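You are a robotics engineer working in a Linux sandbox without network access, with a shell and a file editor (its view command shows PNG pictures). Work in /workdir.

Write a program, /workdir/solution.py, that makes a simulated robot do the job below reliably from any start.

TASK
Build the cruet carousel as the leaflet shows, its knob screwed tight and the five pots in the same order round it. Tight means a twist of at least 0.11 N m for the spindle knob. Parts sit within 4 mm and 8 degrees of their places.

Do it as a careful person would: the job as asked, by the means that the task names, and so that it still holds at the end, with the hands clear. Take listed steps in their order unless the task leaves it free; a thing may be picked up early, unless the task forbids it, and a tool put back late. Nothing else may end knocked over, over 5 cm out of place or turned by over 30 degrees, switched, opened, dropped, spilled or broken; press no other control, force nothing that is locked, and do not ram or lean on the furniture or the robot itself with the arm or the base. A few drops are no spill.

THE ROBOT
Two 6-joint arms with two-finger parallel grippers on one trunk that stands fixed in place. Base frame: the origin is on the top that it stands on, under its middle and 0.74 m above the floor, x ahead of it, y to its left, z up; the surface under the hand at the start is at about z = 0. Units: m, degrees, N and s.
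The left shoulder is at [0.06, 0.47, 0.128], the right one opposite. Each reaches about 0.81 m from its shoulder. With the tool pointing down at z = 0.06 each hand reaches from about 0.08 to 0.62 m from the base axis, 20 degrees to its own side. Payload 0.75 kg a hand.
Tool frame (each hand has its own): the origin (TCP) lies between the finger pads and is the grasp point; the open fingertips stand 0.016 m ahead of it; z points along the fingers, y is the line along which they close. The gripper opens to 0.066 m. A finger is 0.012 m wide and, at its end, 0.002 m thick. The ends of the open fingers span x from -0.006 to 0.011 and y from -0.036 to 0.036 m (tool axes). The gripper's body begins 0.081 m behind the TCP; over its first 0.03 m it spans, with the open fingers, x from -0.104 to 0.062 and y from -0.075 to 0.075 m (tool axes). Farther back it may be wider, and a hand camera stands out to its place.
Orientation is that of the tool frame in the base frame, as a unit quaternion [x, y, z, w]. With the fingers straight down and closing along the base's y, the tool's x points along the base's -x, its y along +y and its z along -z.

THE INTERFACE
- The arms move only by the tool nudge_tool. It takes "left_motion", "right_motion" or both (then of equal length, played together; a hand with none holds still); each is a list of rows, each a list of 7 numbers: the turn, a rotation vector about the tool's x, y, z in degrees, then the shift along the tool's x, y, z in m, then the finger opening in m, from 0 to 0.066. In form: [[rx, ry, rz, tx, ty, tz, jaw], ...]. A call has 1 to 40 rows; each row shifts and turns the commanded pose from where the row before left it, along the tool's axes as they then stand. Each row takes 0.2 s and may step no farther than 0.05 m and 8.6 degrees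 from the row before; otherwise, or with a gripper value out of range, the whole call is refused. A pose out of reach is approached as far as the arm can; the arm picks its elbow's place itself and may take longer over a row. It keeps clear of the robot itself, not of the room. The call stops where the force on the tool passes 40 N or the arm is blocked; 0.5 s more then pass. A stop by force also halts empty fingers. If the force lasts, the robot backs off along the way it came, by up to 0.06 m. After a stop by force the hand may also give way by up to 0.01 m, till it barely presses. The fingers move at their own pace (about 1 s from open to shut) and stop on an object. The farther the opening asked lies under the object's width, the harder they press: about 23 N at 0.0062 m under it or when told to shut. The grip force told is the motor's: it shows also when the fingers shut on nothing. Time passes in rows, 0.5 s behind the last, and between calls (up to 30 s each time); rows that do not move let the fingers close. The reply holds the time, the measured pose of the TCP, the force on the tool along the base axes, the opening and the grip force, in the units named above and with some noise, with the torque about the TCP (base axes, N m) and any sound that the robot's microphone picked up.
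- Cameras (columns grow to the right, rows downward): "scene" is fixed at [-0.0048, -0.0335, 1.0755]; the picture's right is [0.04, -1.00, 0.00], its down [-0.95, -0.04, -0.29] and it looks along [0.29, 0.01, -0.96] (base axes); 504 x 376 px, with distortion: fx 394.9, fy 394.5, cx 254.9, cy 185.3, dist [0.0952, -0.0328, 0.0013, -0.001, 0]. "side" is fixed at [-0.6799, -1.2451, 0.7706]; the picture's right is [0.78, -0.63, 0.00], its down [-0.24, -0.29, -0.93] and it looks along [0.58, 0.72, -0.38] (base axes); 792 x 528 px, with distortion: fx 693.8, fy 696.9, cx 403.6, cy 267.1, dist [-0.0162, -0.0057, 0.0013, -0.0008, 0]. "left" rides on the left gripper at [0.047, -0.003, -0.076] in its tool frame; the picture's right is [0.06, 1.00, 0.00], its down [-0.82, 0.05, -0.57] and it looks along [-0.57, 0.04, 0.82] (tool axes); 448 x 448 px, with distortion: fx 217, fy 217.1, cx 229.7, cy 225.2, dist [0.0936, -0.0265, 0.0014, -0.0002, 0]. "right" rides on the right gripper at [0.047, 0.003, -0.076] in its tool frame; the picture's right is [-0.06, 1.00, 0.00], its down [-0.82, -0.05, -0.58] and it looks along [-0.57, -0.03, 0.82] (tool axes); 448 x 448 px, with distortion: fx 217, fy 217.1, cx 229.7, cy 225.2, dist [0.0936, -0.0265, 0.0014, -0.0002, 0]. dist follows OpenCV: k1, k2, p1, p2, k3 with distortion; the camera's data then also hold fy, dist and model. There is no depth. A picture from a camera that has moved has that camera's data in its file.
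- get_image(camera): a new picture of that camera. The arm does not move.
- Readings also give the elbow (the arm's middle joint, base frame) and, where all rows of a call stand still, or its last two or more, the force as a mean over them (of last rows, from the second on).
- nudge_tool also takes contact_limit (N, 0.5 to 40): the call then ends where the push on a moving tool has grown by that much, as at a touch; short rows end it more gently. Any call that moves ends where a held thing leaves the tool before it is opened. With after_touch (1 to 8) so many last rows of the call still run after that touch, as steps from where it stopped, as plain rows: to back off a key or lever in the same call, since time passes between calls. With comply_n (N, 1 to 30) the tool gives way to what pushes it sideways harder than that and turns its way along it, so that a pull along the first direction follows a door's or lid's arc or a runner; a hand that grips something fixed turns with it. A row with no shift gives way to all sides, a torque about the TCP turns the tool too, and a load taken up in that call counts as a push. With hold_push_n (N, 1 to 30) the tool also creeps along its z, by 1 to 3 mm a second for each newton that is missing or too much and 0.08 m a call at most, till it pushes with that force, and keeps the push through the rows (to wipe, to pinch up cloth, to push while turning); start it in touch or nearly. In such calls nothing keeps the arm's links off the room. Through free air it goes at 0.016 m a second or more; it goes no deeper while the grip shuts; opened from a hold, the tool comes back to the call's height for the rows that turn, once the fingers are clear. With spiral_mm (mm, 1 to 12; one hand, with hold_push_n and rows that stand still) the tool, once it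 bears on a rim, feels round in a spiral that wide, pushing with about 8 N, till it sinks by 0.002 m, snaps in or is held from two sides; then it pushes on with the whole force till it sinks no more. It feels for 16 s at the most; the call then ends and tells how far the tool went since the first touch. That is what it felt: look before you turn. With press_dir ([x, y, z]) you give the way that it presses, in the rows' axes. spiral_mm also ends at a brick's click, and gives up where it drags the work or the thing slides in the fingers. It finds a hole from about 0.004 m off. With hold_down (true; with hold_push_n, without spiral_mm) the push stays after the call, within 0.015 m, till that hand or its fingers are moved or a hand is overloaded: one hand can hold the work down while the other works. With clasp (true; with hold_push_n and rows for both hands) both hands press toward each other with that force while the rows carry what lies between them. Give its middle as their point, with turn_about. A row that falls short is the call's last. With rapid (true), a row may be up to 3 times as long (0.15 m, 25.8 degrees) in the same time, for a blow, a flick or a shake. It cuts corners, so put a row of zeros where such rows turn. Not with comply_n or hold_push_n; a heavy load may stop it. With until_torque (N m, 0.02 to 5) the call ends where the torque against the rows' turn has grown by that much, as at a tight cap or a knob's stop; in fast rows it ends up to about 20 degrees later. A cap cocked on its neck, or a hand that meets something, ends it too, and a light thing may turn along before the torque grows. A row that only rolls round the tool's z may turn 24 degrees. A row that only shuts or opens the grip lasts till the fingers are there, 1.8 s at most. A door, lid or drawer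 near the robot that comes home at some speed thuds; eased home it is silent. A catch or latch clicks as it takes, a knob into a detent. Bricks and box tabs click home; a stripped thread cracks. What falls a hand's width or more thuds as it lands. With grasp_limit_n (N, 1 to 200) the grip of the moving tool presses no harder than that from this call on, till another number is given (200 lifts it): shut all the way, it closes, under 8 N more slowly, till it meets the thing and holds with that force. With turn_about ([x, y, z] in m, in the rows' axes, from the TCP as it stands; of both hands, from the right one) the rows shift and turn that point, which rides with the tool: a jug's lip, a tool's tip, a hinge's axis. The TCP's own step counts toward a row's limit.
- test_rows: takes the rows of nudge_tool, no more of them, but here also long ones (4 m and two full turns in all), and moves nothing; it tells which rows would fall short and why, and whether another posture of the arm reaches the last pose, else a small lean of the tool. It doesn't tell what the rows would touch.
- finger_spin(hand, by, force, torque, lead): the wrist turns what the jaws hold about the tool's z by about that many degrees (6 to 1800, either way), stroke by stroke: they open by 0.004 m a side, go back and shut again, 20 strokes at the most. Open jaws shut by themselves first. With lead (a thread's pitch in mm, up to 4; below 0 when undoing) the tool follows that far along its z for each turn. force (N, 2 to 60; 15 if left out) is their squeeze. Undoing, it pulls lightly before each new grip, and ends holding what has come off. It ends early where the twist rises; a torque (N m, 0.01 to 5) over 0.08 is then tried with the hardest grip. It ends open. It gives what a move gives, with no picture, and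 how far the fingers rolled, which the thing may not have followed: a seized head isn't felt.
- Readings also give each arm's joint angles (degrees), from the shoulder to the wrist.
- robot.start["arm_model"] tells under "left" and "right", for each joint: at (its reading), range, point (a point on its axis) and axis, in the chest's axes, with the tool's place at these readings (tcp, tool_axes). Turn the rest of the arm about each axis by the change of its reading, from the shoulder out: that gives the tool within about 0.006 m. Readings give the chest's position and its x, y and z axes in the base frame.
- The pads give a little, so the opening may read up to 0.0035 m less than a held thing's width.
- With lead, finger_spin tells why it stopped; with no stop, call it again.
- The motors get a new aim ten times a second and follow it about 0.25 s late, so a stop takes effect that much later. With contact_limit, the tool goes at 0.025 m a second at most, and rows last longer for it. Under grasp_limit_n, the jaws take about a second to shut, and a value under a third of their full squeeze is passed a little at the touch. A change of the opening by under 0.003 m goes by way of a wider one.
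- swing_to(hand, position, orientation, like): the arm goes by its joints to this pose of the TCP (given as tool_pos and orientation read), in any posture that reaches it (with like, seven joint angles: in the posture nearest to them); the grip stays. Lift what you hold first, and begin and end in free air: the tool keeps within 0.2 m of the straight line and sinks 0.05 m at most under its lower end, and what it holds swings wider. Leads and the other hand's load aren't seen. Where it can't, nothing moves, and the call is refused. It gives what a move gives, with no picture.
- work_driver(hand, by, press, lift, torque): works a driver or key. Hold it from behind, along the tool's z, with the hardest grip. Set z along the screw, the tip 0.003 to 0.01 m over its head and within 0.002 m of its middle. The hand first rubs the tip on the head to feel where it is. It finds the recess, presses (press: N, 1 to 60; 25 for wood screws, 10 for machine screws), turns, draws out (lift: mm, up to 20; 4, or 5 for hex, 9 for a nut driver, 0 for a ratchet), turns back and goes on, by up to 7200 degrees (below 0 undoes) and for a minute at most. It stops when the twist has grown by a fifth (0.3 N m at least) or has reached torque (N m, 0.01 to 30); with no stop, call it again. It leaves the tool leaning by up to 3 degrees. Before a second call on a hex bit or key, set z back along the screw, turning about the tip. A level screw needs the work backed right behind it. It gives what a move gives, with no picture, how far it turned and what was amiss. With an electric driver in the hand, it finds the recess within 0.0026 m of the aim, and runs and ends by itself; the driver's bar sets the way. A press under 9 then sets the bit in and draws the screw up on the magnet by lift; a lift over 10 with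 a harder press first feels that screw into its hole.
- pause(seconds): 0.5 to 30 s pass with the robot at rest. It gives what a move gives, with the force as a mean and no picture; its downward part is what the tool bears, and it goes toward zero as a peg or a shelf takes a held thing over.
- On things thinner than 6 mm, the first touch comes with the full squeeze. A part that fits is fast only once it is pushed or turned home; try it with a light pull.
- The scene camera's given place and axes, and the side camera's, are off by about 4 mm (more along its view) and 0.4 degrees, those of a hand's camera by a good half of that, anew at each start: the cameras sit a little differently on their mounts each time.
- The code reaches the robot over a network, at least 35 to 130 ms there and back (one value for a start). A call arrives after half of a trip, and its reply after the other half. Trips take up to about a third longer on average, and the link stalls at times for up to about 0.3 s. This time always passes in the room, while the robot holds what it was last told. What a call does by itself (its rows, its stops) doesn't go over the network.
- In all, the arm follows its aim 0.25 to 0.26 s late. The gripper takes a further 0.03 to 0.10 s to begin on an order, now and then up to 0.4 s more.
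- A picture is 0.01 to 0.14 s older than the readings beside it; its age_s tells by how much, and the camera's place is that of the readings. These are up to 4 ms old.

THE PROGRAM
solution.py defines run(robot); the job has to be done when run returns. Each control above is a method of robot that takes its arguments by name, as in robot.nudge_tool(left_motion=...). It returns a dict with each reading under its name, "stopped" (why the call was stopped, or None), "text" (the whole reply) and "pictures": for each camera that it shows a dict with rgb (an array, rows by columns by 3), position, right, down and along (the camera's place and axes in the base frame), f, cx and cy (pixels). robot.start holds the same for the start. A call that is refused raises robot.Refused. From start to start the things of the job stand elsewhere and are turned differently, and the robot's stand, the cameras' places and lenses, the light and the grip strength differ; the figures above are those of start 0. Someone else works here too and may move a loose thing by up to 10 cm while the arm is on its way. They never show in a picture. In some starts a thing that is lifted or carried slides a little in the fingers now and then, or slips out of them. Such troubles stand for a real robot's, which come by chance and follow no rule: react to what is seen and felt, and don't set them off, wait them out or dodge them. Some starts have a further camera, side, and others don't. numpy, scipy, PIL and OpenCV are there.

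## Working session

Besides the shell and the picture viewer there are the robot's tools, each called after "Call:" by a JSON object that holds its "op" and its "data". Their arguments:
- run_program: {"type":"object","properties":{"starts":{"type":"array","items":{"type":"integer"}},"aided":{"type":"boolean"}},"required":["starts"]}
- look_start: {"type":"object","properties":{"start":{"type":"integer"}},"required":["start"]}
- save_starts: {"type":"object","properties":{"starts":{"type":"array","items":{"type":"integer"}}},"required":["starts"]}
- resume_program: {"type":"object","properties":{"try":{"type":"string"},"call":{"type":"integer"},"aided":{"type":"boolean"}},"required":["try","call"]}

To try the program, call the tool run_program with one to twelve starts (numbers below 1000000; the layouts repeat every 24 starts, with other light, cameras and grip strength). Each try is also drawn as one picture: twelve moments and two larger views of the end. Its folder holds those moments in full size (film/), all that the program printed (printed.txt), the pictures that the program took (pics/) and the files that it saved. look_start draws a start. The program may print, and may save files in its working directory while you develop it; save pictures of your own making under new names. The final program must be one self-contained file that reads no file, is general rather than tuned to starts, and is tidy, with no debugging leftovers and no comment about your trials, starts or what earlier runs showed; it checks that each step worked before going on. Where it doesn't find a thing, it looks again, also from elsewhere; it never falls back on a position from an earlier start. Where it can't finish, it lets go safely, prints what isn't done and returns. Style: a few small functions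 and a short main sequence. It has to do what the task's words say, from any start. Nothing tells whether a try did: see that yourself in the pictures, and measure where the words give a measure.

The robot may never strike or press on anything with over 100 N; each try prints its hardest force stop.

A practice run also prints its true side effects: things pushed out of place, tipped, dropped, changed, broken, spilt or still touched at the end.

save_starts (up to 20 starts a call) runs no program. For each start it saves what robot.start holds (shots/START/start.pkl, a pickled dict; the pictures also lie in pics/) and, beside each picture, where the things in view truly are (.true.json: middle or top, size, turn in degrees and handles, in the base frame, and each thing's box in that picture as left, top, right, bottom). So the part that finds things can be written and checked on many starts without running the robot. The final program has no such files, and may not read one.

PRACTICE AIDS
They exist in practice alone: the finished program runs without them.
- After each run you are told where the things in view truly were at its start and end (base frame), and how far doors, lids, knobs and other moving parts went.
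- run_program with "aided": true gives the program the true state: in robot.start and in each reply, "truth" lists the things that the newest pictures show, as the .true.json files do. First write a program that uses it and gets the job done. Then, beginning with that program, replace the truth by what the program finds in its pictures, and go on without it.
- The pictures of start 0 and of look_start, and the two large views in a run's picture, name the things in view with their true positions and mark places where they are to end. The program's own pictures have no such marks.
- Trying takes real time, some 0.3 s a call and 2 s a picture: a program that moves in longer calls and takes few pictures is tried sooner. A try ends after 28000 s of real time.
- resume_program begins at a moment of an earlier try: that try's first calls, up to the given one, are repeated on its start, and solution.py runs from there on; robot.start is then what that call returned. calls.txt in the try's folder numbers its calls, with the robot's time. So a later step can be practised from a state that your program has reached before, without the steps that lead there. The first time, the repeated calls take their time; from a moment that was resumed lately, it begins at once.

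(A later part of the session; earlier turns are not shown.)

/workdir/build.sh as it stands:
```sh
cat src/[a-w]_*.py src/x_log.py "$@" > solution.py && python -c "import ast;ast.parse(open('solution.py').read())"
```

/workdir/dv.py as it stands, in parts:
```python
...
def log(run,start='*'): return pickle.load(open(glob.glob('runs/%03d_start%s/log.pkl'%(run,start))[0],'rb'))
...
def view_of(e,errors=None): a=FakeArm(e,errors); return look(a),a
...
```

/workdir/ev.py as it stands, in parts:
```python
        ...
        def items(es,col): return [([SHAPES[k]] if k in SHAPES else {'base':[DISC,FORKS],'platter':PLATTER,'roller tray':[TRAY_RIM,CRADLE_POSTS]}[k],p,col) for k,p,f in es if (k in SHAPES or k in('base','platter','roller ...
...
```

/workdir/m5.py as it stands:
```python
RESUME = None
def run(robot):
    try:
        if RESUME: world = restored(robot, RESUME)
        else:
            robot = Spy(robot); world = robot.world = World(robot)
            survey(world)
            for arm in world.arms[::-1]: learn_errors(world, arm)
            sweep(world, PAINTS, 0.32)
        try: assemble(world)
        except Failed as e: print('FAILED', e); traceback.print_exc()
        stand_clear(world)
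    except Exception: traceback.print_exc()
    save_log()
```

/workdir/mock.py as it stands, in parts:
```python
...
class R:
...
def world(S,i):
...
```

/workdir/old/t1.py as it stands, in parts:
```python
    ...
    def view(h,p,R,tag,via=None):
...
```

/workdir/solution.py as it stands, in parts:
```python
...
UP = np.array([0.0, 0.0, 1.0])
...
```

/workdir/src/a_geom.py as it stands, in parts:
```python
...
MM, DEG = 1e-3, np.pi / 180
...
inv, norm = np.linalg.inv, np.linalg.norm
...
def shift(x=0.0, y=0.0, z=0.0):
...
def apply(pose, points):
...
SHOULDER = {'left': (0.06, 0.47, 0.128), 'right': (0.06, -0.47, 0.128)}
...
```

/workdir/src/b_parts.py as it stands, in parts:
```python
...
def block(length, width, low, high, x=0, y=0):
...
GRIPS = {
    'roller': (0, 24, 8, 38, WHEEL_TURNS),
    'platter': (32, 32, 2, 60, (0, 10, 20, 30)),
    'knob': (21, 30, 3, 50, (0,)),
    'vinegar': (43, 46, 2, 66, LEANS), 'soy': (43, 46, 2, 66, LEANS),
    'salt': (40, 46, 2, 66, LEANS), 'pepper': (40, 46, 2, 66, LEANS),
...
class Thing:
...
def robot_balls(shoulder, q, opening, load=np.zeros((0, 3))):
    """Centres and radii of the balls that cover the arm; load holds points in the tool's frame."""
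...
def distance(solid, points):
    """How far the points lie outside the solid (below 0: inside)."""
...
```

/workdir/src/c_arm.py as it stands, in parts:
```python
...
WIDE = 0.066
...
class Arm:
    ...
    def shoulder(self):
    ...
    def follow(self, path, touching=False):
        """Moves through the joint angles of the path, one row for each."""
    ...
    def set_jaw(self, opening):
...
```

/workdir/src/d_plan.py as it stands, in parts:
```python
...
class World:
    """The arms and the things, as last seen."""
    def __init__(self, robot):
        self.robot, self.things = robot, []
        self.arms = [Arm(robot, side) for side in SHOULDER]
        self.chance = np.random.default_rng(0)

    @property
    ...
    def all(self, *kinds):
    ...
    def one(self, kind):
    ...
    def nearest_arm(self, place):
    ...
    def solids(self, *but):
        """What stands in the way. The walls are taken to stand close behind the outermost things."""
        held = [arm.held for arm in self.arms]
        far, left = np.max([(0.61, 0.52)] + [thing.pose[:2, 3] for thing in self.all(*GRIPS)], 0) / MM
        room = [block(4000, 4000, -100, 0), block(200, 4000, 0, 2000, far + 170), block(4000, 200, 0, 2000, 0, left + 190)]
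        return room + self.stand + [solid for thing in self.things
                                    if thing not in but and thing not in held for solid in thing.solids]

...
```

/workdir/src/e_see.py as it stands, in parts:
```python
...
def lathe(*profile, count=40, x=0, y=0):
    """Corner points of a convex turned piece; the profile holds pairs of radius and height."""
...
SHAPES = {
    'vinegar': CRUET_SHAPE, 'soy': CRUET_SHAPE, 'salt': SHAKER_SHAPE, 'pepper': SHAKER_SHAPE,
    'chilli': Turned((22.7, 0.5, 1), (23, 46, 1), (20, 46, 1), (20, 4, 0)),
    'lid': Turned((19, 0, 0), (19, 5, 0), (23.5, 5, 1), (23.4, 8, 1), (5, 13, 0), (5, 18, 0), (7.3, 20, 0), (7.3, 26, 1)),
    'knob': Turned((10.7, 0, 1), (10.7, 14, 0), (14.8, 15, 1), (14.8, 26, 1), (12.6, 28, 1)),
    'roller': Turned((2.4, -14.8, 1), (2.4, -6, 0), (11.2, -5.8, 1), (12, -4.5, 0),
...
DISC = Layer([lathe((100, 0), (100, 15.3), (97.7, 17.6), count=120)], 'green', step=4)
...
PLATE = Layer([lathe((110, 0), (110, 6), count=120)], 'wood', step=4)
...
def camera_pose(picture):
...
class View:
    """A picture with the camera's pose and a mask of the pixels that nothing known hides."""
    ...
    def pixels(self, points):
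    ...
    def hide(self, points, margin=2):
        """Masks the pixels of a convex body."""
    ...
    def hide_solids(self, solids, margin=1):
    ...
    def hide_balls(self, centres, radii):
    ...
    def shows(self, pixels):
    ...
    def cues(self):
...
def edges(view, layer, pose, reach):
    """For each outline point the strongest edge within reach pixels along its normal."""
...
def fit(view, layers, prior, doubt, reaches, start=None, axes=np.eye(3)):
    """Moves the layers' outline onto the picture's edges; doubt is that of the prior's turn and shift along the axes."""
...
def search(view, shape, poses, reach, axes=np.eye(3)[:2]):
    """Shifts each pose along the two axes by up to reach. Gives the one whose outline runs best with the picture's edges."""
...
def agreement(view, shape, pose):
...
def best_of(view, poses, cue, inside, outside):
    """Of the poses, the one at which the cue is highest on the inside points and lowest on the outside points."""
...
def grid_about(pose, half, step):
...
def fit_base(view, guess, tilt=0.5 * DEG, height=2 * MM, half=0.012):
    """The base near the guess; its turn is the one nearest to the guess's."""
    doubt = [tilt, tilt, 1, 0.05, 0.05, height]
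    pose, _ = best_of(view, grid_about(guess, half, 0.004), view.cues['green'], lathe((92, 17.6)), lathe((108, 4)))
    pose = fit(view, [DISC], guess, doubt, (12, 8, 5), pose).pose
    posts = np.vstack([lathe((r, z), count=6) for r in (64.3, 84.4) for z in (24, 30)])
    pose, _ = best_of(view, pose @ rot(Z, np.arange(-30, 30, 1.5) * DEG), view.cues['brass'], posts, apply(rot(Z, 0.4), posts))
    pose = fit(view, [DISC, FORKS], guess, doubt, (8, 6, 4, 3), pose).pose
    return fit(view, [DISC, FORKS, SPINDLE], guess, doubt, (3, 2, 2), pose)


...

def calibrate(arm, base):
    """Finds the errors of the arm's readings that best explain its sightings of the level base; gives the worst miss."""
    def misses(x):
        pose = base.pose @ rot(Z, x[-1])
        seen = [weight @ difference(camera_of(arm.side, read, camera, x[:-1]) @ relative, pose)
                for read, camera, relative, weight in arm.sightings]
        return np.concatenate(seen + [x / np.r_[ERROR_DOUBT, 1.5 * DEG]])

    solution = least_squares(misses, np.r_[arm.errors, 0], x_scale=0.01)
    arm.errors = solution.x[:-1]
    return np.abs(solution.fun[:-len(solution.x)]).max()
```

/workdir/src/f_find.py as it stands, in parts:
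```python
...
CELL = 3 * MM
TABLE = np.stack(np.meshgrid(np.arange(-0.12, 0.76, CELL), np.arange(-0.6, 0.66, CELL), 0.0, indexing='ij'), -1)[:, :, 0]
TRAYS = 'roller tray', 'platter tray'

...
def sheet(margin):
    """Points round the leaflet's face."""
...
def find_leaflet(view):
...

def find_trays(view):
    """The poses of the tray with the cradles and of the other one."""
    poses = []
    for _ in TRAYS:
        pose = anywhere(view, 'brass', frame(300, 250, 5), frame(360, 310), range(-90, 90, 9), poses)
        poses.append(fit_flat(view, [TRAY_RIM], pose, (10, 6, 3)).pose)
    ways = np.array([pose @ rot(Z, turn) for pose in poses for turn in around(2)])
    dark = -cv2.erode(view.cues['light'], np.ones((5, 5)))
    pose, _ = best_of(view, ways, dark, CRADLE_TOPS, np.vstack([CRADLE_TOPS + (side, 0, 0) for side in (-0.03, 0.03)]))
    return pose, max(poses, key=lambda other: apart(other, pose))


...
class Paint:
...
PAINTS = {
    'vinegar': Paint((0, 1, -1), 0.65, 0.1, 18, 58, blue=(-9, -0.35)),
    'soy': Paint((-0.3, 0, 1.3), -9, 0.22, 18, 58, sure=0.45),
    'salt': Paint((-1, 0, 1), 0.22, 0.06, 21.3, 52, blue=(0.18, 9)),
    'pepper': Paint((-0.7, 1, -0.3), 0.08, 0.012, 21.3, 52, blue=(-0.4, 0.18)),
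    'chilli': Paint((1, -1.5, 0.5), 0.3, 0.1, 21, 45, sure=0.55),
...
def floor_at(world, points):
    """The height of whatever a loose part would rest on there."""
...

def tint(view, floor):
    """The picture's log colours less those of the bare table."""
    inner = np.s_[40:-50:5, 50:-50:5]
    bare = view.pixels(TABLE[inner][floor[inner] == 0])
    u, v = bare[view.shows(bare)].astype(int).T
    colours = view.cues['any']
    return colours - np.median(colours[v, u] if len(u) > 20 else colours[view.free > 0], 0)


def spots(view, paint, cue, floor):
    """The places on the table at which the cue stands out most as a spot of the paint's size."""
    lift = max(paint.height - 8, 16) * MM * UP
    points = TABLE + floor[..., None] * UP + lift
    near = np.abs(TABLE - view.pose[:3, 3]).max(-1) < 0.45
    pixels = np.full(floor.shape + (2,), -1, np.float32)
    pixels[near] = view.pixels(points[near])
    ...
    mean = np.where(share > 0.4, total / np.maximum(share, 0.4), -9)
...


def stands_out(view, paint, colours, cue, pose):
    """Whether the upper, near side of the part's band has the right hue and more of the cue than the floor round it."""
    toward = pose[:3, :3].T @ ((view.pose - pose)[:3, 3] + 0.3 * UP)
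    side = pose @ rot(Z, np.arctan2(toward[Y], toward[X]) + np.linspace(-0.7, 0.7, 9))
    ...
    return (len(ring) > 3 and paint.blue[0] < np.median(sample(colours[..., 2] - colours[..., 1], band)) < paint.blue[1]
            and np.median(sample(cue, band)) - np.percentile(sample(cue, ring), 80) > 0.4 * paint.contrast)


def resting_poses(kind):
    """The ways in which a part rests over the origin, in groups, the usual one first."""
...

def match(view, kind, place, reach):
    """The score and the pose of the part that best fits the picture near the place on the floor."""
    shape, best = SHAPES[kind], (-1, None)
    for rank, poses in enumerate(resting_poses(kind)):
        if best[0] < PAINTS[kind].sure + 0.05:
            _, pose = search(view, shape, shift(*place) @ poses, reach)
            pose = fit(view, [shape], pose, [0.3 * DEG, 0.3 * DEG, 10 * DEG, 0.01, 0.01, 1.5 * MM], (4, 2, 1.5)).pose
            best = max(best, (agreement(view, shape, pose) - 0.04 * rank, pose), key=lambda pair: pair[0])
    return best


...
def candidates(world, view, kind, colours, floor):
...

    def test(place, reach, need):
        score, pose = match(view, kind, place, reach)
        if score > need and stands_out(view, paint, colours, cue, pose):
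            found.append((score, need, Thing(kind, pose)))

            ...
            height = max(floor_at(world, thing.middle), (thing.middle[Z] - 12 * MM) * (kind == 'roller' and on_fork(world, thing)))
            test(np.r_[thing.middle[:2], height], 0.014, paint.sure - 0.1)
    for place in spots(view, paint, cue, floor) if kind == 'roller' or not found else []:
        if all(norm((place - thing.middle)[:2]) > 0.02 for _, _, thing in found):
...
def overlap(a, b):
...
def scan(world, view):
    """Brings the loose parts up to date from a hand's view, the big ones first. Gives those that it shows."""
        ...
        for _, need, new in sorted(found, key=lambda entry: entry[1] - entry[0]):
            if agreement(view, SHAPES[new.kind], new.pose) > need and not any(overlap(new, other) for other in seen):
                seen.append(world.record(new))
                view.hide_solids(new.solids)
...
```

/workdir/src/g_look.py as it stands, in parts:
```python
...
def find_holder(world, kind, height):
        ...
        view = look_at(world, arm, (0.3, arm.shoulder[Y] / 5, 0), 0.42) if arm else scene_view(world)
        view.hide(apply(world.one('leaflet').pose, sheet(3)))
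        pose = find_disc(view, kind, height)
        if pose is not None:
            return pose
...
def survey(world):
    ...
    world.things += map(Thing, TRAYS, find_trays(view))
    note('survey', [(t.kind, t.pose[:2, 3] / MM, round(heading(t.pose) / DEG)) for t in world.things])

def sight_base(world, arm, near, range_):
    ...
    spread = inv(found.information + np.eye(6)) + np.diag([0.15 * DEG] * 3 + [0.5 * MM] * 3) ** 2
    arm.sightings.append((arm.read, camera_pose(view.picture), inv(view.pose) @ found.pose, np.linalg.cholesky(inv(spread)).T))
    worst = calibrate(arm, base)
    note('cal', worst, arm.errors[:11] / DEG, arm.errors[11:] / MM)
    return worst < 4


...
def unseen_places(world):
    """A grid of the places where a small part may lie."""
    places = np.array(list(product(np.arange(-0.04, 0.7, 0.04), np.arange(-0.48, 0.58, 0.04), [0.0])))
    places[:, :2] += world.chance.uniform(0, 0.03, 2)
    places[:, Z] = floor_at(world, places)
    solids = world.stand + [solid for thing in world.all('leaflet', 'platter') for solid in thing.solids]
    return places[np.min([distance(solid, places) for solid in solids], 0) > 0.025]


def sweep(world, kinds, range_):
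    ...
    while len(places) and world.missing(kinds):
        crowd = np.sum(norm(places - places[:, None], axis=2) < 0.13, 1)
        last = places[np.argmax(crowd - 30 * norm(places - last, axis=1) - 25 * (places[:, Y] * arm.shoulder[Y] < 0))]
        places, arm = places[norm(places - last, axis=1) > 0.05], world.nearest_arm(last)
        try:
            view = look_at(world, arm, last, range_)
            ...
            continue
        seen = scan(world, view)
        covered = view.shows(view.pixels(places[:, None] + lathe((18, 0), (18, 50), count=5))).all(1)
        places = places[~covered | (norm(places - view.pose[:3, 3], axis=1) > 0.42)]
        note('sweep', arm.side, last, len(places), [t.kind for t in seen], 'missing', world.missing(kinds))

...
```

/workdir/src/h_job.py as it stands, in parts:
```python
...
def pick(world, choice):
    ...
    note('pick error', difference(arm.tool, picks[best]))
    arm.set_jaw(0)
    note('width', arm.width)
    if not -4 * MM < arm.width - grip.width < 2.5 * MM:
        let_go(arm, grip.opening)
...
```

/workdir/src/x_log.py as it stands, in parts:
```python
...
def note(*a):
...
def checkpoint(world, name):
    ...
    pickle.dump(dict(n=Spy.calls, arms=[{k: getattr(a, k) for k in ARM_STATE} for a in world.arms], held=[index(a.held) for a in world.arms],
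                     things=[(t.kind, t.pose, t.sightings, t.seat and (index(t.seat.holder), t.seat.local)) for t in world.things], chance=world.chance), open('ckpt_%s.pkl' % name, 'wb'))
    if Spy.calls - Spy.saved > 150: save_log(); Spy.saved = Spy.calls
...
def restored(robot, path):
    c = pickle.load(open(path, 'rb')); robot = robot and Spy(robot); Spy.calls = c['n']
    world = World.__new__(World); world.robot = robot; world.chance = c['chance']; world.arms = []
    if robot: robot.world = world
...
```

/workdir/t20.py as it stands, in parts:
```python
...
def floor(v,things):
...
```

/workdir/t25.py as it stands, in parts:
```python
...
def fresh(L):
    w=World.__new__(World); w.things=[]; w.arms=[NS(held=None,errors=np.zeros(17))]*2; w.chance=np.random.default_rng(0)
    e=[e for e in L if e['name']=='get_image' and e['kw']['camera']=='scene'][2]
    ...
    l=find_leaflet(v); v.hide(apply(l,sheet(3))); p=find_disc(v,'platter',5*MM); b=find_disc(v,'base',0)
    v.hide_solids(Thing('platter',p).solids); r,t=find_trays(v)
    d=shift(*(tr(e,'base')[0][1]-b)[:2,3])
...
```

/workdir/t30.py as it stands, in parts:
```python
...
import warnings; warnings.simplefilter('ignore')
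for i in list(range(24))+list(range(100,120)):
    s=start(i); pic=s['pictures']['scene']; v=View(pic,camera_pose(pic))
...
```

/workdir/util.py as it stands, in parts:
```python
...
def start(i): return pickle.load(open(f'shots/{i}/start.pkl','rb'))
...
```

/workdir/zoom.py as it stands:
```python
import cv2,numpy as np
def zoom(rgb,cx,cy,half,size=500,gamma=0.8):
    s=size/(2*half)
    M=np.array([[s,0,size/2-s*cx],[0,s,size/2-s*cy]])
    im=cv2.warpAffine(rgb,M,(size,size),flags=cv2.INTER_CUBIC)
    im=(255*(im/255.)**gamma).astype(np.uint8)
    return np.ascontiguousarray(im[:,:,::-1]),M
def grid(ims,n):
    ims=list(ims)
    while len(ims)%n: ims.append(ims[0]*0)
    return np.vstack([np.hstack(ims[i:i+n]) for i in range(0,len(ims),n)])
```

```bash
cd /workdir && sed -i 's/%d:%.2f.%(at\[k\]\/MM,m\[k\])/%d:%.2f\/%.2f'"'"'%(at[k]\/MM,n[k],d[k,1]-d[k,0])/; s/for i in list(range(24))+list(range(100,120)):/for i in (6,102,12,105,16,2,4,107,109,112,8,104,20):/' t30.py && python t30.py
cat > t31.py <<'E'
from dv import *
from util import start,top
ims=[]
for i in (6,102,12,104): ims.append(cv2.resize(start(i)['pictures']['scene']['rgb'][...,::-1],None,fx=1.3,fy=1.3))
cv2.imwrite('v/c.png',grid(ims,2))
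E
python t31.py
```

```text
6 [-0.08  0.11  1.11] | 724:0.12/-0.00 738:0.13/0.03 748:0.10/0.01 892:0.73/0.15 |  | 0.66 0.46
102 [-0.11  0.06  1.47] | 748:0.20/0.02 820:0.87/0.09 | 590:0.22/0.01 | 0.66 0.46
12 [0.26 0.01 1.14] | 782:0.15/-0.01 848:1.72/0.10 | 674:0.65/0.03 690:0.13/-0.01 | 0.64 0.52
105 [ 0.06 -0.18  1.08] | 712:0.09/-0.00 734:0.23/0.07 750:0.14/0.03 | 620:0.46/0.03 | 0.58 0.49
16 [-0.   -0.25  1.12] | 720:0.09/-0.00 736:0.29/-0.03 856:2.36/0.24 | 630:0.59/0.05 | 0.55 0.49
2 [-0.06  0.12  1.09] | 716:0.09/0.00 730:0.41/-0.03 740:0.31/0.10 | 568:0.91/0.03 592:0.22/0.01 | 0.62 0.43
4 [0.02 0.26 1.13] | 722:0.09/-0.00 740:0.42/0.00 866:0.34/0.05 | 700:0.10/0.01 | 0.58 0.53
107 [ 0.04 -0.18  1.13] | 698:0.09/-0.00 726:0.37/0.07 738:0.20/0.02 | 618:0.47/0.04 | 0.54 0.46
109 [ 0.23 -0.05  1.18] | 724:0.39/-0.01 856:0.09/-0.01 880:0.39/-0.05 890:0.39/0.05 | 610:0.60/0.03 626:0.13/0.00 | 0.56 0.51
112 [-0.06 -0.25  1.11] | 704:0.09/0.00 730:0.39/0.08 746:0.11/0.02 868:2.09/0.17 | 628:0.50/0.04 | 0.55 0.49
8 [0.5  0.1  1.47] | 692:0.43/-0.01 732:0.91/0.09 780:0.62/0.12 810:1.54/-0.14 | 612:1.11/0.05 636:0.26/0.00 658:0.09/0.00 | 0.54 0.48
104 [ 0.02 -0.12  1.1 ] | 730:0.10/-0.00 748:1.98/0.19 | 640:0.16/0.00 | 0.54 0.48
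20 [-0.14  0.13  1.43] | 714:0.10/-0.00 734:0.75/0.18 748:0.15/0.02 856:1.59/0.13 |  | 0.61 0.50
```

View /workdir/v/c.png

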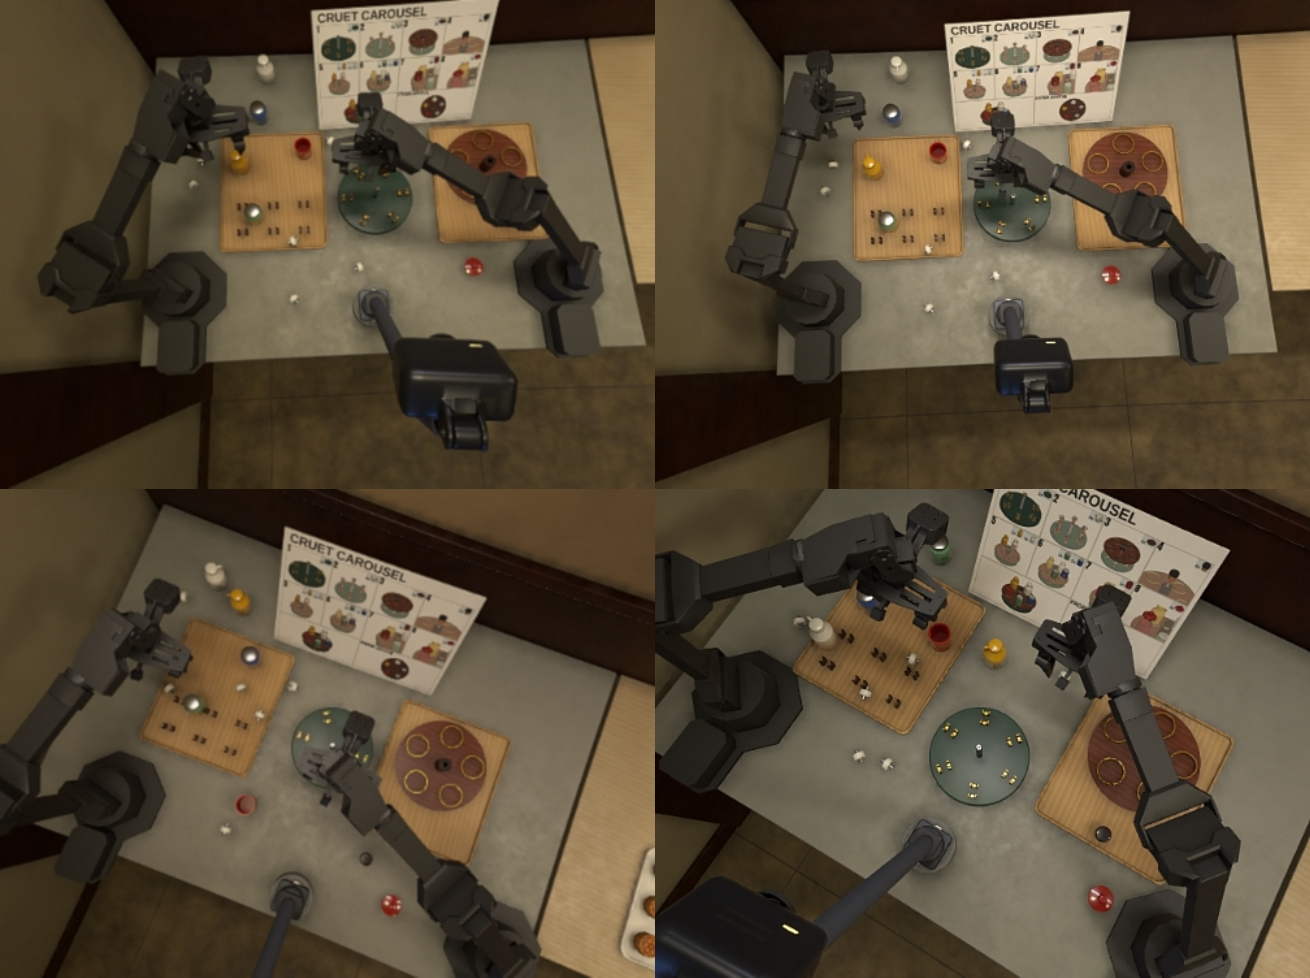

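```bash
cd /workdir && cat > t30.py <<'E'
from dv import *
from util import start,truth,top
def find_edge(view,axis):
    line=np.linspace((0,-0.45,0),(0,0.55,0),80) if axis==X else np.linspace((0.15,0,0),(0.7,0,0),80)
    out=np.eye(3)[axis]; at=np.arange(0.54,0.72,0.003)+0.12*(axis==X)
    pose,score=best_of(view,shift(*np.outer(out,at)),view.cues['light'],line-0.005*out,line+0.005*out)
    return pose[axis,3],score
res={}
for i in list(range(24))+list(range(100,120)):
    s=start(i); pic=s['pictures']['scene']; v=View(pic,camera_pose(pic))
    w=World(mock.R(i)); v.hide_solids(w.stand)
    for arm in w.arms:
        c,r=robot_balls(arm.shoulder,arm.q,WIDE); v.hide_balls(c,r+0.012)
    l=find_leaflet(v); v.hide(apply(l,sheet(10)))
    res.setdefault(i%24,[]).append('%3d %d %.2f  %d %.2f  leaflet %s'%(i,*np.ravel([(a/MM,b) for a,b in (find_edge(v,X),find_edge(v,Y))]),(l[:2,3]/MM).round()))
for k in res: print(' | '.join(res[k]))
E
python t30.py
```

```text
  0 732 0.69  573 0.30  leaflet [518. -40.]
  1 735 0.77  573 0.57  leaflet [533. -43.]
  2 735 0.70  570 0.37  leaflet [503. -40.]
  3 786 0.71  681 0.16  leaflet [561.  53.]
  4 741 0.58  540 0.00  leaflet [527.  38.] | 100 732 0.58  546 0.05  leaflet [519.  37.]
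  5 738 0.50  621 0.23  leaflet [519. -31.] | 101 732 0.58  621 0.54  leaflet [513. -31.]
  6 744 0.51  576 0.09  leaflet [516. -86.] | 102 735 0.60  573 0.06  leaflet [513. -95.]
  7 777 0.68  552 0.02  leaflet [561.  78.] | 103 786 0.72  660 0.09  leaflet [577.  66.]
  8 732 0.43  612 0.60  leaflet [517.  -8.] | 104 747 0.60  627 0.15  leaflet [521.   7.]
  9 741 0.74  627 0.28  leaflet [525. -14.] | 105 738 0.51  621 0.23  leaflet [522. -16.]
 10 726 0.56  624 0.42  leaflet [511. -70.] | 106 741 0.75  621 0.29  leaflet [510. -73.]
 11 750 0.73  624 0.37  leaflet [528.   4.] | 107 726 0.73  618 0.30  leaflet [513.   2.]
 12 780 0.49  675 0.19  leaflet [572.  69.] | 108 786 0.58  636 0.01  leaflet [574.  59.]
 13 750 0.76  621 0.27  leaflet [536.  82.] | 109 726 0.53  612 0.24  leaflet [519.  77.]
 14 750 0.64  609 0.26  leaflet [526. -16.] | 110 738 0.66  558 0.02  leaflet [515.   0.]
 15 738 0.71  615 0.22  leaflet [515. -30.] | 111 720 0.70  621 0.27  leaflet [500. -16.]
 16 741 0.67  630 0.21  leaflet [509.   6.] | 112 732 0.52  627 0.22  leaflet [498.   3.]
 17 798 0.69  624 0.21  leaflet [591. -15.] | 113 789 0.70  615 0.21  leaflet [575. -25.]
 18 732 0.48  627 0.26  leaflet [509. -51.] | 114 735 0.55  618 0.36  leaflet [514. -57.]
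 19 744 0.45  672 0.12  leaflet [530.  52.] | 115 732 0.59  654 0.19  leaflet [519.  42.]
 20 735 0.66  540 0.03  leaflet [531.  -1.] | 116 753 0.52  615 0.27  leaflet [540. -11.]
 21 777 0.56  663 0.50  leaflet [557.  60.] | 117 777 0.78  675 0.15  leaflet [556.  68.]
 22 744 0.49  573 0.23  leaflet [523. -16.] | 118 723 0.63  564 0.26  leaflet [511. -13.]
 23 783 0.66  606 0.94  leaflet [577. -40.] | 119 786 0.53  621 0.58  leaflet [587. 144.]
```

```bash
cd /workdir && cat runs/019_start25/notes.txt | cut -c1-160 | tail -n +151 | grep -v -e sweep -e checkpoint; cat > t32.py <<'E'
from dv import *
exec(open('t30.py').read().split('res={}')[0].split('top\n',1)[1])
for run,st in ((19,25),(17,22),(17,15),(17,38),(17,27)):
    out=[]
    for e in log(run,st):
        if e['name']!='get_image' or 'arms' not in e: continue
        if e['kw']['camera']=='scene':
            pic=e['r']['pictures']['scene']; v=View(pic,camera_pose(pic)); 
            for side,a in e['arms'].items():
                c,r=robot_balls(np.array(SHOULDER[side]),a['read'],WIDE); v.hide_balls(c,r+0.012)
        elif e['kw']['camera']=='left':
            v,a=view_of(e)
            if not a.errors.any() or v.pose[2,3]<0.24: continue
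        else: continue
        y,s=find_edge(v,Y)
        if s>0.08: out.append('%s%d:%d/%.2f'%(e['kw']['camera'][0],e['n'],y/MM,s))
    print(st,' '.join(out))
E
python t32.py
```

```text
#240 choice roller right 6.788 0 44.52 True
#242 pick change [-0.05 -0.13 -1.32][-4.82  4.64 -1.36]
#245 pick error [ 0.25  0.29 -0.27][ 5.11 -0.05  6.56]
#246 STOPPED nudge_tool stopped in row 1 (right hand): the force on the tool passed its limit at 40 N (the readings are from after the stop); the commanded pose
#246 width 0.0267
#248 TROUBLE the grip on the roller did not take
#250 choice roller right 6.829 0 34.03 True
#252 pick change [ -9.41 -43.04   1.73][-8.37  3.79  2.86]
#252 TROUBLE the roller has been moved
#254 choice roller right 7.261 0 33.95 True
#256 pick change [ -9.87 -42.85   2.52][-8.3   4.35  3.22]
#256 TROUBLE the roller has been moved
#258 choice roller right 7.255 0 33.94 True
#260 pick change [ -9.86 -42.86   1.13][-8.77  4.6   3.21]
#260 TROUBLE the roller has been moved
#262 choice roller right 7.299 0 33.95 True
#264 pick change [ -9.77 -42.87   1.44][-8.63  4.16  2.92]
#264 TROUBLE the roller has been moved
#266 choice roller right 7.273 0 33.94 True
#268 pick change [ -9.9  -42.84   2.01][-8.39  4.49  3.2 ]
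#268 TROUBLE the roller has been moved
#270 choice roller right 7.346 0 33.96 True
#272 pick change [-10.7  -42.69   3.59][-8.2   4.87  3.15]
#272 TROUBLE the roller has been moved
#274 choice roller right 7.201 0 33.94 True
#276 pick change [ -9.59 -42.9    1.84][-8.95  4.34  3.13]
#276 TROUBLE the roller has been moved
#278 choice roller right 7.313 0 33.96 True
#280 pick change [-10.44 -42.75   2.22][-7.82  4.88  3.39]
#280 TROUBLE the roller has been moved
#282 choice roller right 7.341 0 33.96 True
#284 pick change [-10.7  -42.7    3.05][-8.17  4.82  3.55]
#284 TROUBLE the roller has been moved
25 s7:564/0.61 s8:564/0.61 s9:564/0.61 s19:564/0.60 s29:564/0.60 l60:561/0.40 l64:564/0.30 l72:564/0.96 l178:561/0.71 l192:564/1.42 l209:570/0.24 l217:561/0.56 l219:564/0.46 l233:564/0.48
22 s5:573/0.36 s15:573/0.36 s25:573/0.36 l31:564/0.68 l35:561/0.22
15 s5:615/0.34 s15:615/0.34 s25:615/0.34 l29:618/0.16 l31:618/0.09 l37:618/0.33 l39:618/0.42 l45:618/0.36
38 s5:621/0.27 s15:621/0.27 s25:621/0.27 l37:612/0.30 l39:609/0.27 l45:606/0.21
27 s5:672/0.36 s15:672/0.36 s25:672/0.36
```

```bash
cd /workdir && python ev.py 19 25 240,242,250,252 400 z
```

```text
240 believed [('roller', [118.0, -119.0, 12.0])] true [[119.0, -115.0, 12.0]]
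242 believed [('roller', [113.0, -114.0, 10.0])] true [[119.0, -115.0, 12.0]]
250 believed [('roller', [117.0, -117.0, 12.0])] true [[118.0, -113.0, 12.0]]
252 believed [('roller', [114.0, -115.0, 11.0])] true [[118.0, -113.0, 12.0]]
```

View /workdir/v/c.png

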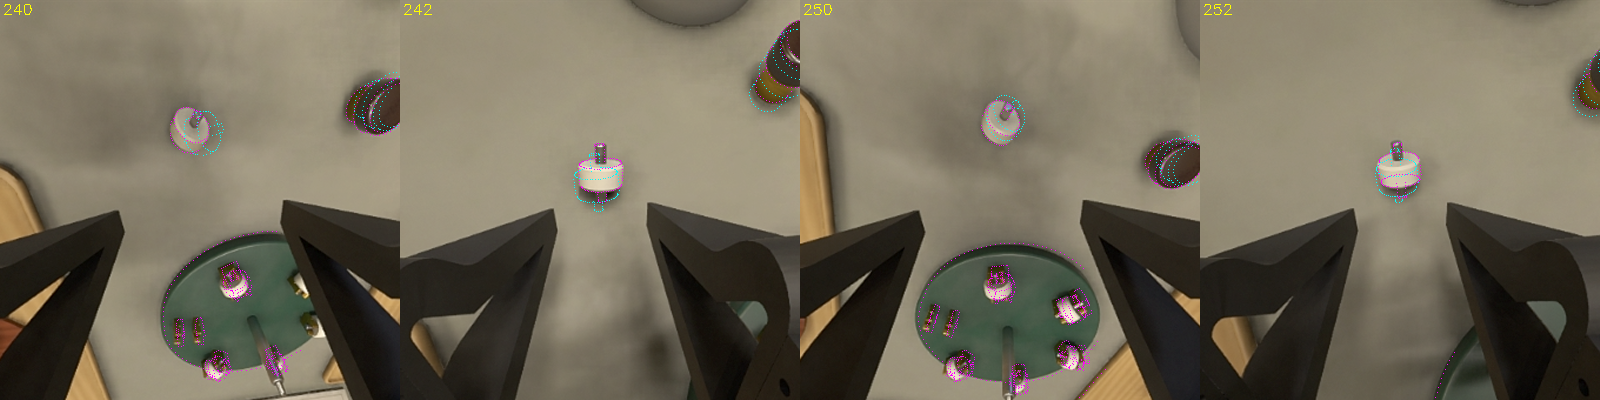

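```bash
cd /workdir && cat > p1.py <<'E'
import re
def sub(f,a,b):
    s=open(f).read(); assert s.count(a)==1,(f,a,s.count(a)); open(f,'w').write(s.replace(a,b))
E
cat > e1.py <<'E'
from p1 import sub
f='src/e_see.py'
sub(f,"""    doubt = [tilt, tilt, 1, 0.05, 0.05, height]
    pose, _ = best_of(view, grid_about(guess, half, 0.004), view.cues['green'], lathe((92, 17.6)), lathe((108, 4)))
    pose = fit(view, [DISC], guess, doubt, (12, 8, 5), pose).pose
""","""    unturned, doubt = ([tilt, tilt, turn, 0.05, 0.05, height] for turn in (1e-3, 1))
    pose, _ = best_of(view, grid_about(guess, half, 0.004), view.cues['green'], lathe((92, 17.6)), lathe((108, 4)))
    pose = fit(view, [DISC], guess, unturned, (12, 8, 5), pose).pose
""")
sub(f,"""    doubt = [tilt, tilt, 1, 0.05, 0.05, height]
    pose, _ = best_of(view, grid_about(guess, half, 0.004), view.cues['wood'], lathe((106, 6)), lathe((116, 0)))
    pose = fit(view, [PLATE], guess, doubt, (10, 6), pose).pose
""","""    unturned, doubt = ([tilt, tilt, turn, 0.05, 0.05, height] for turn in (1e-3, 1))
    pose, _ = best_of(view, grid_about(guess, half, 0.004), view.cues['wood'], lathe((106, 6)), lathe((116, 0)))
    pose = fit(view, [PLATE], guess, unturned, (10, 6), pose).pose
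""")
sub(f,'''def calibrate(arm, base):
    """Finds the errors of the arm's readings that best explain its sightings of the level base; gives the worst miss."""
''','''def calibrate(arm, base, sightings):
    """Takes on the errors of the arm's readings that explain these sightings of the level base; False if none do."""
''')
sub(f,"for read, camera, relative, weight in arm.sightings]","for read, camera, relative, weight in sightings]")
sub(f,"""    arm.errors = solution.x[:-1]
    return np.abs(solution.fun[:-len(solution.x)]).max()
""","""    note('cal', np.abs(solution.fun[:-len(solution.x)]).max(), np.abs(solution.fun[-len(solution.x):]).max(), solution.x[:11] / DEG, solution.x[11:17] / DEG * 1000 * DEG)
    if np.abs(solution.fun).max() < 4:
        arm.errors, arm.sightings = solution.x[:-1], sightings
    return arm.sightings is sightings
""")
f='src/g_look.py'
sub(f,"""    arm.sightings.append((arm.read, camera_pose(view.picture), inv(view.pose) @ found.pose, np.linalg.cholesky(inv(spread)).T))
    worst = calibrate(arm, base)
    note('cal', worst, arm.errors[:11] / DEG, arm.errors[11:] / MM)
    return worst < 4
""","""    sighting = arm.read, camera_pose(view.picture), inv(view.pose) @ found.pose, np.linalg.cholesky(inv(spread)).T
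    return calibrate(arm, base, arm.sightings + [sighting])
""")
sub(f,"""    view.hide(apply(world.one('leaflet').pose, sheet(3)))
    world.things += [Thing(kind""","""    view.hide(apply(world.one('leaflet').pose, sheet(3)))
    world.corner = np.array([find_edge(view, axis, world.corner[axis]) for axis in (X, Y)])
    world.things += [Thing(kind""")
sub(f,"note('survey', [","note('survey', world.corner, [")
sub(f,"""    places = np.array(list(product(np.arange(-0.04, 0.7, 0.04), np.arange(-0.48, 0.58, 0.04), [0.0])))
    places[:, :2] += world.chance.uniform(0, 0.03, 2)
    places[:, Z] = floor_at(world, places)
    solids = world.stand + [solid for thing in world.all('leaflet', 'platter') for solid in thing.solids]
    return places[np.min([distance(solid, places) for solid in solids], 0) > 0.025]
""","""    places = TABLE[on_table(world, TABLE, 0.06)][world.chance.integers(100)::101]
    places[:, Z] = floor_at(world, places)
    solids = world.stand + world.one('leaflet').solids
    return places[np.min([distance(solid, places) for solid in solids], 0) > 0.025]
""")
sub(f,"""        crowd = np.sum(norm(places - places[:, None], axis=2) < 0.13, 1)
        last = places[np.argmax(crowd - 30 * norm(places - last, axis=1) - 25 * (places[:, Y] * arm.shoulder[Y] < 0))]
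        places, arm = places[norm(places - last, axis=1) > 0.05], world.nearest_arm(last)
""","""        crowd = np.sum(norm(places - places[:, None], axis=2) < 0.15, 1)
        last = places[np.argmax(crowd - 30 * norm(places - last, axis=1) - 25 * (places[:, Y] * arm.shoulder[Y] < 0))]
        places, arm = places[norm(places - last, axis=1) > 0.06], world.nearest_arm(last)
""")
sub(f,"""        seen = scan(world, view)
        covered = view.shows(view.pixels(places[:, None] + lathe((18, 0), (18, 50), count=5))).all(1)
        places = places[~covered | (norm(places - view.pose[:3, 3], axis=1) > 0.42)]
""","""        covered = view.shows(view.pixels(places[:, None] + lathe((25, 0), (25, 50), count=5))).all(1)
        places = places[~covered | (norm(places - view.pose[:3, 3], axis=1) > range_ + 0.07)]
        seen = scan(world, view)
""")
f='src/d_plan.py'
sub(f,"""        self.chance = np.random.default_rng(0)
""","""        self.corner = np.array([0.71, 0.555])       # of the table, far left; till it is seen, the nearest it can be
        self.chance = np.random.default_rng(0)
""")
sub(f,"""        \"\"\"What stands in the way. The walls are taken to stand close behind the outermost things.\"\"\"
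""","""        \"\"\"What stands in the way. Walls rise behind the table's far and left edges.\"\"\"
""")
sub(f,"""        far, left = np.max([(0.61, 0.52)] + [thing.pose[:2, 3] for thing in self.all(*GRIPS)], 0) / MM
        room = [block(4000, 4000, -100, 0), block(200, 4000, 0, 2000, far + 170), block(4000, 200, 0, 2000, 0, left + 190)]
""","""        far, left = self.corner / MM + 110
        room = [block(4000, 4000, -100, 0), block(200, 4000, 0, 2000, far), block(4000, 200, 0, 2000, 0, left)]
""")
f='src/f_find.py'
sub(f,"TABLE = np.stack(np.meshgrid(np.arange(-0.12, 0.76, CELL), np.arange(-0.6, 0.66, CELL), 0.0, indexing='ij'), -1)[:, :, 0]\n",
"TABLE = np.stack(np.meshgrid(np.arange(-0.12, 0.78, CELL), np.arange(-0.6, 0.68, CELL), 0.0, indexing='ij'), -1)[:, :, 0]\nTABLE_SIZE = np.array([0.85, 1.2])\n")
sub(f,'''def find_trays(view):''','''def find_edge(view, axis, least):
    """Where along the axis the light table ends before a darker wall; the least value if that does not show."""
    line = np.linspace((0, -0.45, 0), (0, 0.55, 0), 80) if axis == X else np.linspace((0.15, 0, 0), (0.7, 0, 0), 80)
    outward = np.eye(3)[axis]
    poses = shift(*np.outer(outward, least + np.arange(-0.03, 0.15, CELL)))
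    pose, score = best_of(view, poses, view.cues['light'], line - 5 * MM * outward, line + 5 * MM * outward)
    return pose[axis, 3] if score > 0.1 else least


def find_trays(view):''')
sub(f,'''def tint(view, floor):''','''def on_table(world, points, margin):
    return np.all(np.abs(points[..., :2] - world.corner + TABLE_SIZE / 2) < TABLE_SIZE / 2 - margin, -1)


def tint(view, floor):''')
sub(f,'''def spots(view, paint, cue, floor):''','''def spots(world, view, paint, cue, floor):''')
sub(f,"    near = np.abs(TABLE - view.pose[:3, 3]).max(-1) < 0.45\n","    near = (np.abs(TABLE - view.pose[:3, 3]).max(-1) < 0.45) & on_table(world, TABLE, 0.01)\n")
sub(f,'''def stands_out(view, paint, colours, cue, pose):
    """Whether the upper, near side of the part's band has the right hue and more of the cue than the floor round it."""
''','''def stands_out(view, paint, colours, cue, pose, by):
    """Whether the upper, near side of the part's band has the right hue and so much more of the cue than the floor round it."""
''')
sub(f,"80) > 0.4 * paint.contrast)","80) > by * paint.contrast)")
sub(f,'''def match(view, kind, place, reach):
    """The score and the pose of the part that best fits the picture near the place on the floor."""
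    shape, best = SHAPES[kind], (-1, None)
    for rank, poses in enumerate(resting_poses(kind)):
        if best[0] < PAINTS[kind].sure + 0.05:
            _, pose = search(view, shape, shift(*place) @ poses, reach)
            pose = fit(view, [shape], pose, [0.3 * DEG, 0.3 * DEG, 10 * DEG, 0.01, 0.01, 1.5 * MM], (4, 2, 1.5)).pose
            best = max(best, (agreement(view, shape, pose) - 0.04 * rank, pose), key=lambda pair: pair[0])
    return best
''','''def match(view, kind, place, reach, known=None):
    """The score and the pose of the part that best fits the picture near the place on the floor; a known pose is favoured."""
    shape, best = SHAPES[kind], (-1, None)
    for rank, poses in enumerate(resting_poses(kind)):
        if best[0] < PAINTS[kind].sure + 0.05 or (kind == 'roller' and known is not None):
            _, pose = search(view, shape, shift(*place) @ poses, reach)
            pose = fit(view, [shape], pose, [0.3 * DEG, 0.3 * DEG, 10 * DEG, 0.01, 0.01, 1 * MM], (4, 2, 1.5)).pose
            alike = known is not None and abs(pose[:3, Z] @ known[:3, Z]) > 0.95
            best = max(best, (agreement(view, shape, pose) - 0.04 * rank * (not alike), pose), key=lambda pair: pair[0])
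    return best
''')
sub(f,'''    def test(place, reach, need):
        score, pose = match(view, kind, place, reach)
        if score > need and stands_out(view, paint, colours, cue, pose):
''','''    def test(place, reach, need, known=None):
        score, pose = match(view, kind, place, reach, known)
        if score > need and stands_out(view, paint, colours, cue, pose, 0.4 if known is None or score < need + 0.15 else -2):
''')
sub(f,"0.014, paint.sure - 0.1)","0.014, paint.sure - 0.1, thing.pose)")
sub(f,"for place in spots(view, paint","for place in spots(world, view, paint")
sub(f,"""            if agreement(view, SHAPES[new.kind], new.pose) > need and not any(overlap(new, other) for other in seen):
""","""            others = seen + [thing for thing in world.all(new.kind) if thing.fitted]
            if agreement(view, SHAPES[new.kind], new.pose) > need and not any(overlap(new, other) for other in others):
""")
f='src/h_job.py'
sub(f,"""    arm.set_jaw(0)
    note('width', arm.width)
""","""    if (arm.tool - picks[best])[Z, 3] > 3.5 * MM:       # the fingertips may stand on the table
        arm.follow(arm.line(shift(z=1 * MM) @ arm.tool), touching=True)
    arm.set_jaw(0)
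    note('width', arm.width)
""")
f='src/x_log.py'
sub(f,"chance=world.chance)","chance=world.chance, corner=world.corner)")
sub(f,"world.chance = c['chance'];","world.chance = c['chance']; world.corner = c['corner'];")
E
python e1.py && sed -i "s/w.chance=np.random.default_rng(0)/w.chance=np.random.default_rng(0); w.corner=np.array([0.71,0.555])/; s/^    v.hide_solids(Thing('platter',p).solids)/    w.corner=np.array([find_edge(v,a,w.corner[a]) for a in (X,Y)]); v.hide_solids(Thing('platter',p).solids)/" t25.py && cat > t33.py <<'E'
from dv import *
L=log(19,25)
for n,kn in ((242,240),(252,250),(256,254),(161,159),(110,108)):
    e=[e for e in L if e['n']==n][0]; v,a=view_of(e)
    for k,p,f in e['things']:
        if k=='roller' and not f and norm(v.pixels(p[:3,3])-(229,170))<60:
            for rank,poses in enumerate(resting_poses(k)):
                _,pose=search(v,SHAPES[k],shift(*p[:2,3])@poses,0.014)
                pose=fit(v,[SHAPES[k]],pose,[0.3*DEG,0.3*DEG,10*DEG,0.01,0.01,1*MM],(4,2,1.5)).pose
                print(n,rank,'%.2f'%agreement(v,SHAPES[k],pose),pose[:3,Z],p[:3,Z],(pose-p)[:3,3]/MM)
E
python t33.py; time python t25.py 22,15,38,27
```

```text
242 0 0.25 [-0.9   0.44  0.  ] [-0.69  0.22  0.69] [ 0.33  1.62 -0.04]
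242 1 0.50 [-0.68  0.23  0.69] [-0.69  0.22  0.69] [-4.39  4.64 -0.6 ]
252 0 0.38 [-0.98  0.2  -0.  ] [-0.7   0.16  0.7 ] [-2.97  2.5  -0.23]
252 1 0.46 [-0.7   0.17  0.69] [-0.7   0.16  0.7 ] [-3.45  2.59 -0.48]
256 0 0.42 [-0.98  0.2  -0.  ] [-0.7   0.18  0.69] [-2.91  2.93  0.24]
256 1 0.49 [-0.7   0.17  0.69] [-0.7   0.18  0.69] [-3.33  3.04  0.06]
161 0 0.30 [-0.88  0.47  0.  ] [-0.68  0.23  0.69] [ 1.04  2.15 -0.22]
161 1 0.38 [ 0.63 -0.35  0.69] [-0.68  0.23  0.69] [1.08 2.32 0.45]
110 0 0.07 [ 0.32  0.95 -0.  ] [ 0.7   0.71 -0.  ] [13.42 -2.32  1.02]
110 1 0.09 [0.19 0.69 0.69] [ 0.7   0.71 -0.  ] [13.44 -5.87  1.02]
22 72 r lid 5.2s lid:1 +kno:1 
22 74 r knob 3.5s lid:3 kno:2 
END kno:2 lid:3 rol:9 rol:3 vin:1 soy:0 chi:0 rol:1 rol:1 pep:11 sal:1 rol:0 rol:1 13
15 57 l soy 2.3s soy:0 vin:1 chi:1 rol:1 +rol:94 
15 59 l rolle 2.7s chi:1 sal:0 rol:94 rol:0 
15 72 r sweep 1.6s +kno:1 
15 74 r sweep 0.8s kno:2 
15 80 r sweep 0.8s kno:0 
15 84 r knob 2.7s kno:1 
END kno:1 rol:1 rol:94 rol:3 rol:4 rol:3 sal:1 rol:9 rol:1 lid:2 vin:1 soy:0 chi:1 pep:2 14
38 29 l sweep 1.6s +pep:1 sal:2 +rol:43 
38 72 r sweep 1.6s +kno:2 rol:3 
38 74 r sweep 0.9s +lid:1 kno:1 
38 76 r sweep 2.1s sal:2 rol:15 rol:4 
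38 82 r knob 3.0s lid:1 kno:0 
38 84 r lid 3.7s lid:0 +rol:96 
END +rol:96 lid:0 kno:0 rol:8 rol:1 vin:0 rol:15 rol:2 rol:6 rol:0 chi:2 soy:1 rol:43 pep:1 sal:2 15
27 35 l sweep 2.6s rol:0 rol:1 rol:3 +rol:177 rol:1 
27 43 l sweep 2.1s sal:0 rol:178 
27 55 l rolle 2.5s rol:1 rol:1 +kno:1 
27 63 l soy 1.3s soy:1 chi:2 sal:3 pep:1 rol:16 
27 74 r sweep 1.1s +lid:2 kno:2 rol:2 
27 76 r sweep 1.1s kno:3 
27 84 r knob 2.8s lid:1 kno:1 rol:2 
27 86 r lid 3.7s lid:0 kno:1 rol:3 
END lid:0 kno:1 sal:0 vin:1 soy:1 pep:1 chi:0 rol:178 rol:3 rol:2 rol:3 rol:5 rol:3 rol:10 14
real	4m9.372s
user	7m14.562s
sys	0m2.602s
```

```bash
cd /workdir && cat > e2.py <<'E'
from p1 import sub
f='src/f_find.py'
sub(f,'''    shape, best = SHAPES[kind], (-1, None)
    for rank, poses in enumerate(resting_poses(kind)):
        if best[0] < PAINTS[kind].sure + 0.05 or (kind == 'roller' and known is not None):
            _, pose = search(view, shape, shift(*place) @ poses, reach)
            pose = fit(view, [shape], pose, [0.3 * DEG, 0.3 * DEG, 10 * DEG, 0.01, 0.01, 1 * MM], (4, 2, 1.5)).pose
            alike = known is not None and abs(pose[:3, Z] @ known[:3, Z]) > 0.95
            best = max(best, (agreement(view, shape, pose) - 0.04 * rank * (not alike), pose), key=lambda pair: pair[0])
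    return best
''','''    shape, best = SHAPES[kind], (-1, None)
    groups = [(-0.04 * rank, shift(*place) @ poses) for rank, poses in enumerate(resting_poses(kind))]
    if kind == 'roller' and known is not None:
        groups.insert(0, (0.03, shift(*place + 12 * MM * UP - known[:3, 3]) @ known[None]))
    for bonus, poses in groups:
        if best[0] < PAINTS[kind].sure + (0.3 if len(groups) > 2 else 0.05):
            _, pose = search(view, shape, poses, reach)
            pose = fit(view, [shape], pose, [0.3 * DEG, 0.3 * DEG, 10 * DEG, 0.01, 0.01, 1 * MM], (4, 2, 1.5)).pose
            best = max(best, (agreement(view, shape, pose) + bonus, pose), key=lambda pair: pair[0])
    return best
''')
E
python e2.py && sh build.sh m5.py && head -c 300 solution.py
```

```text
"""Builds the cruet carousel: six rollers, the platter, the knob, five pots and the lid.

Poses are 4 x 4 matrices in the base frame, lengths are in m unless a table says mm.
Every part is round; its own z is its axis.
"""
from copy import copy
from dataclasses import dataclass, replace
from functoo
```

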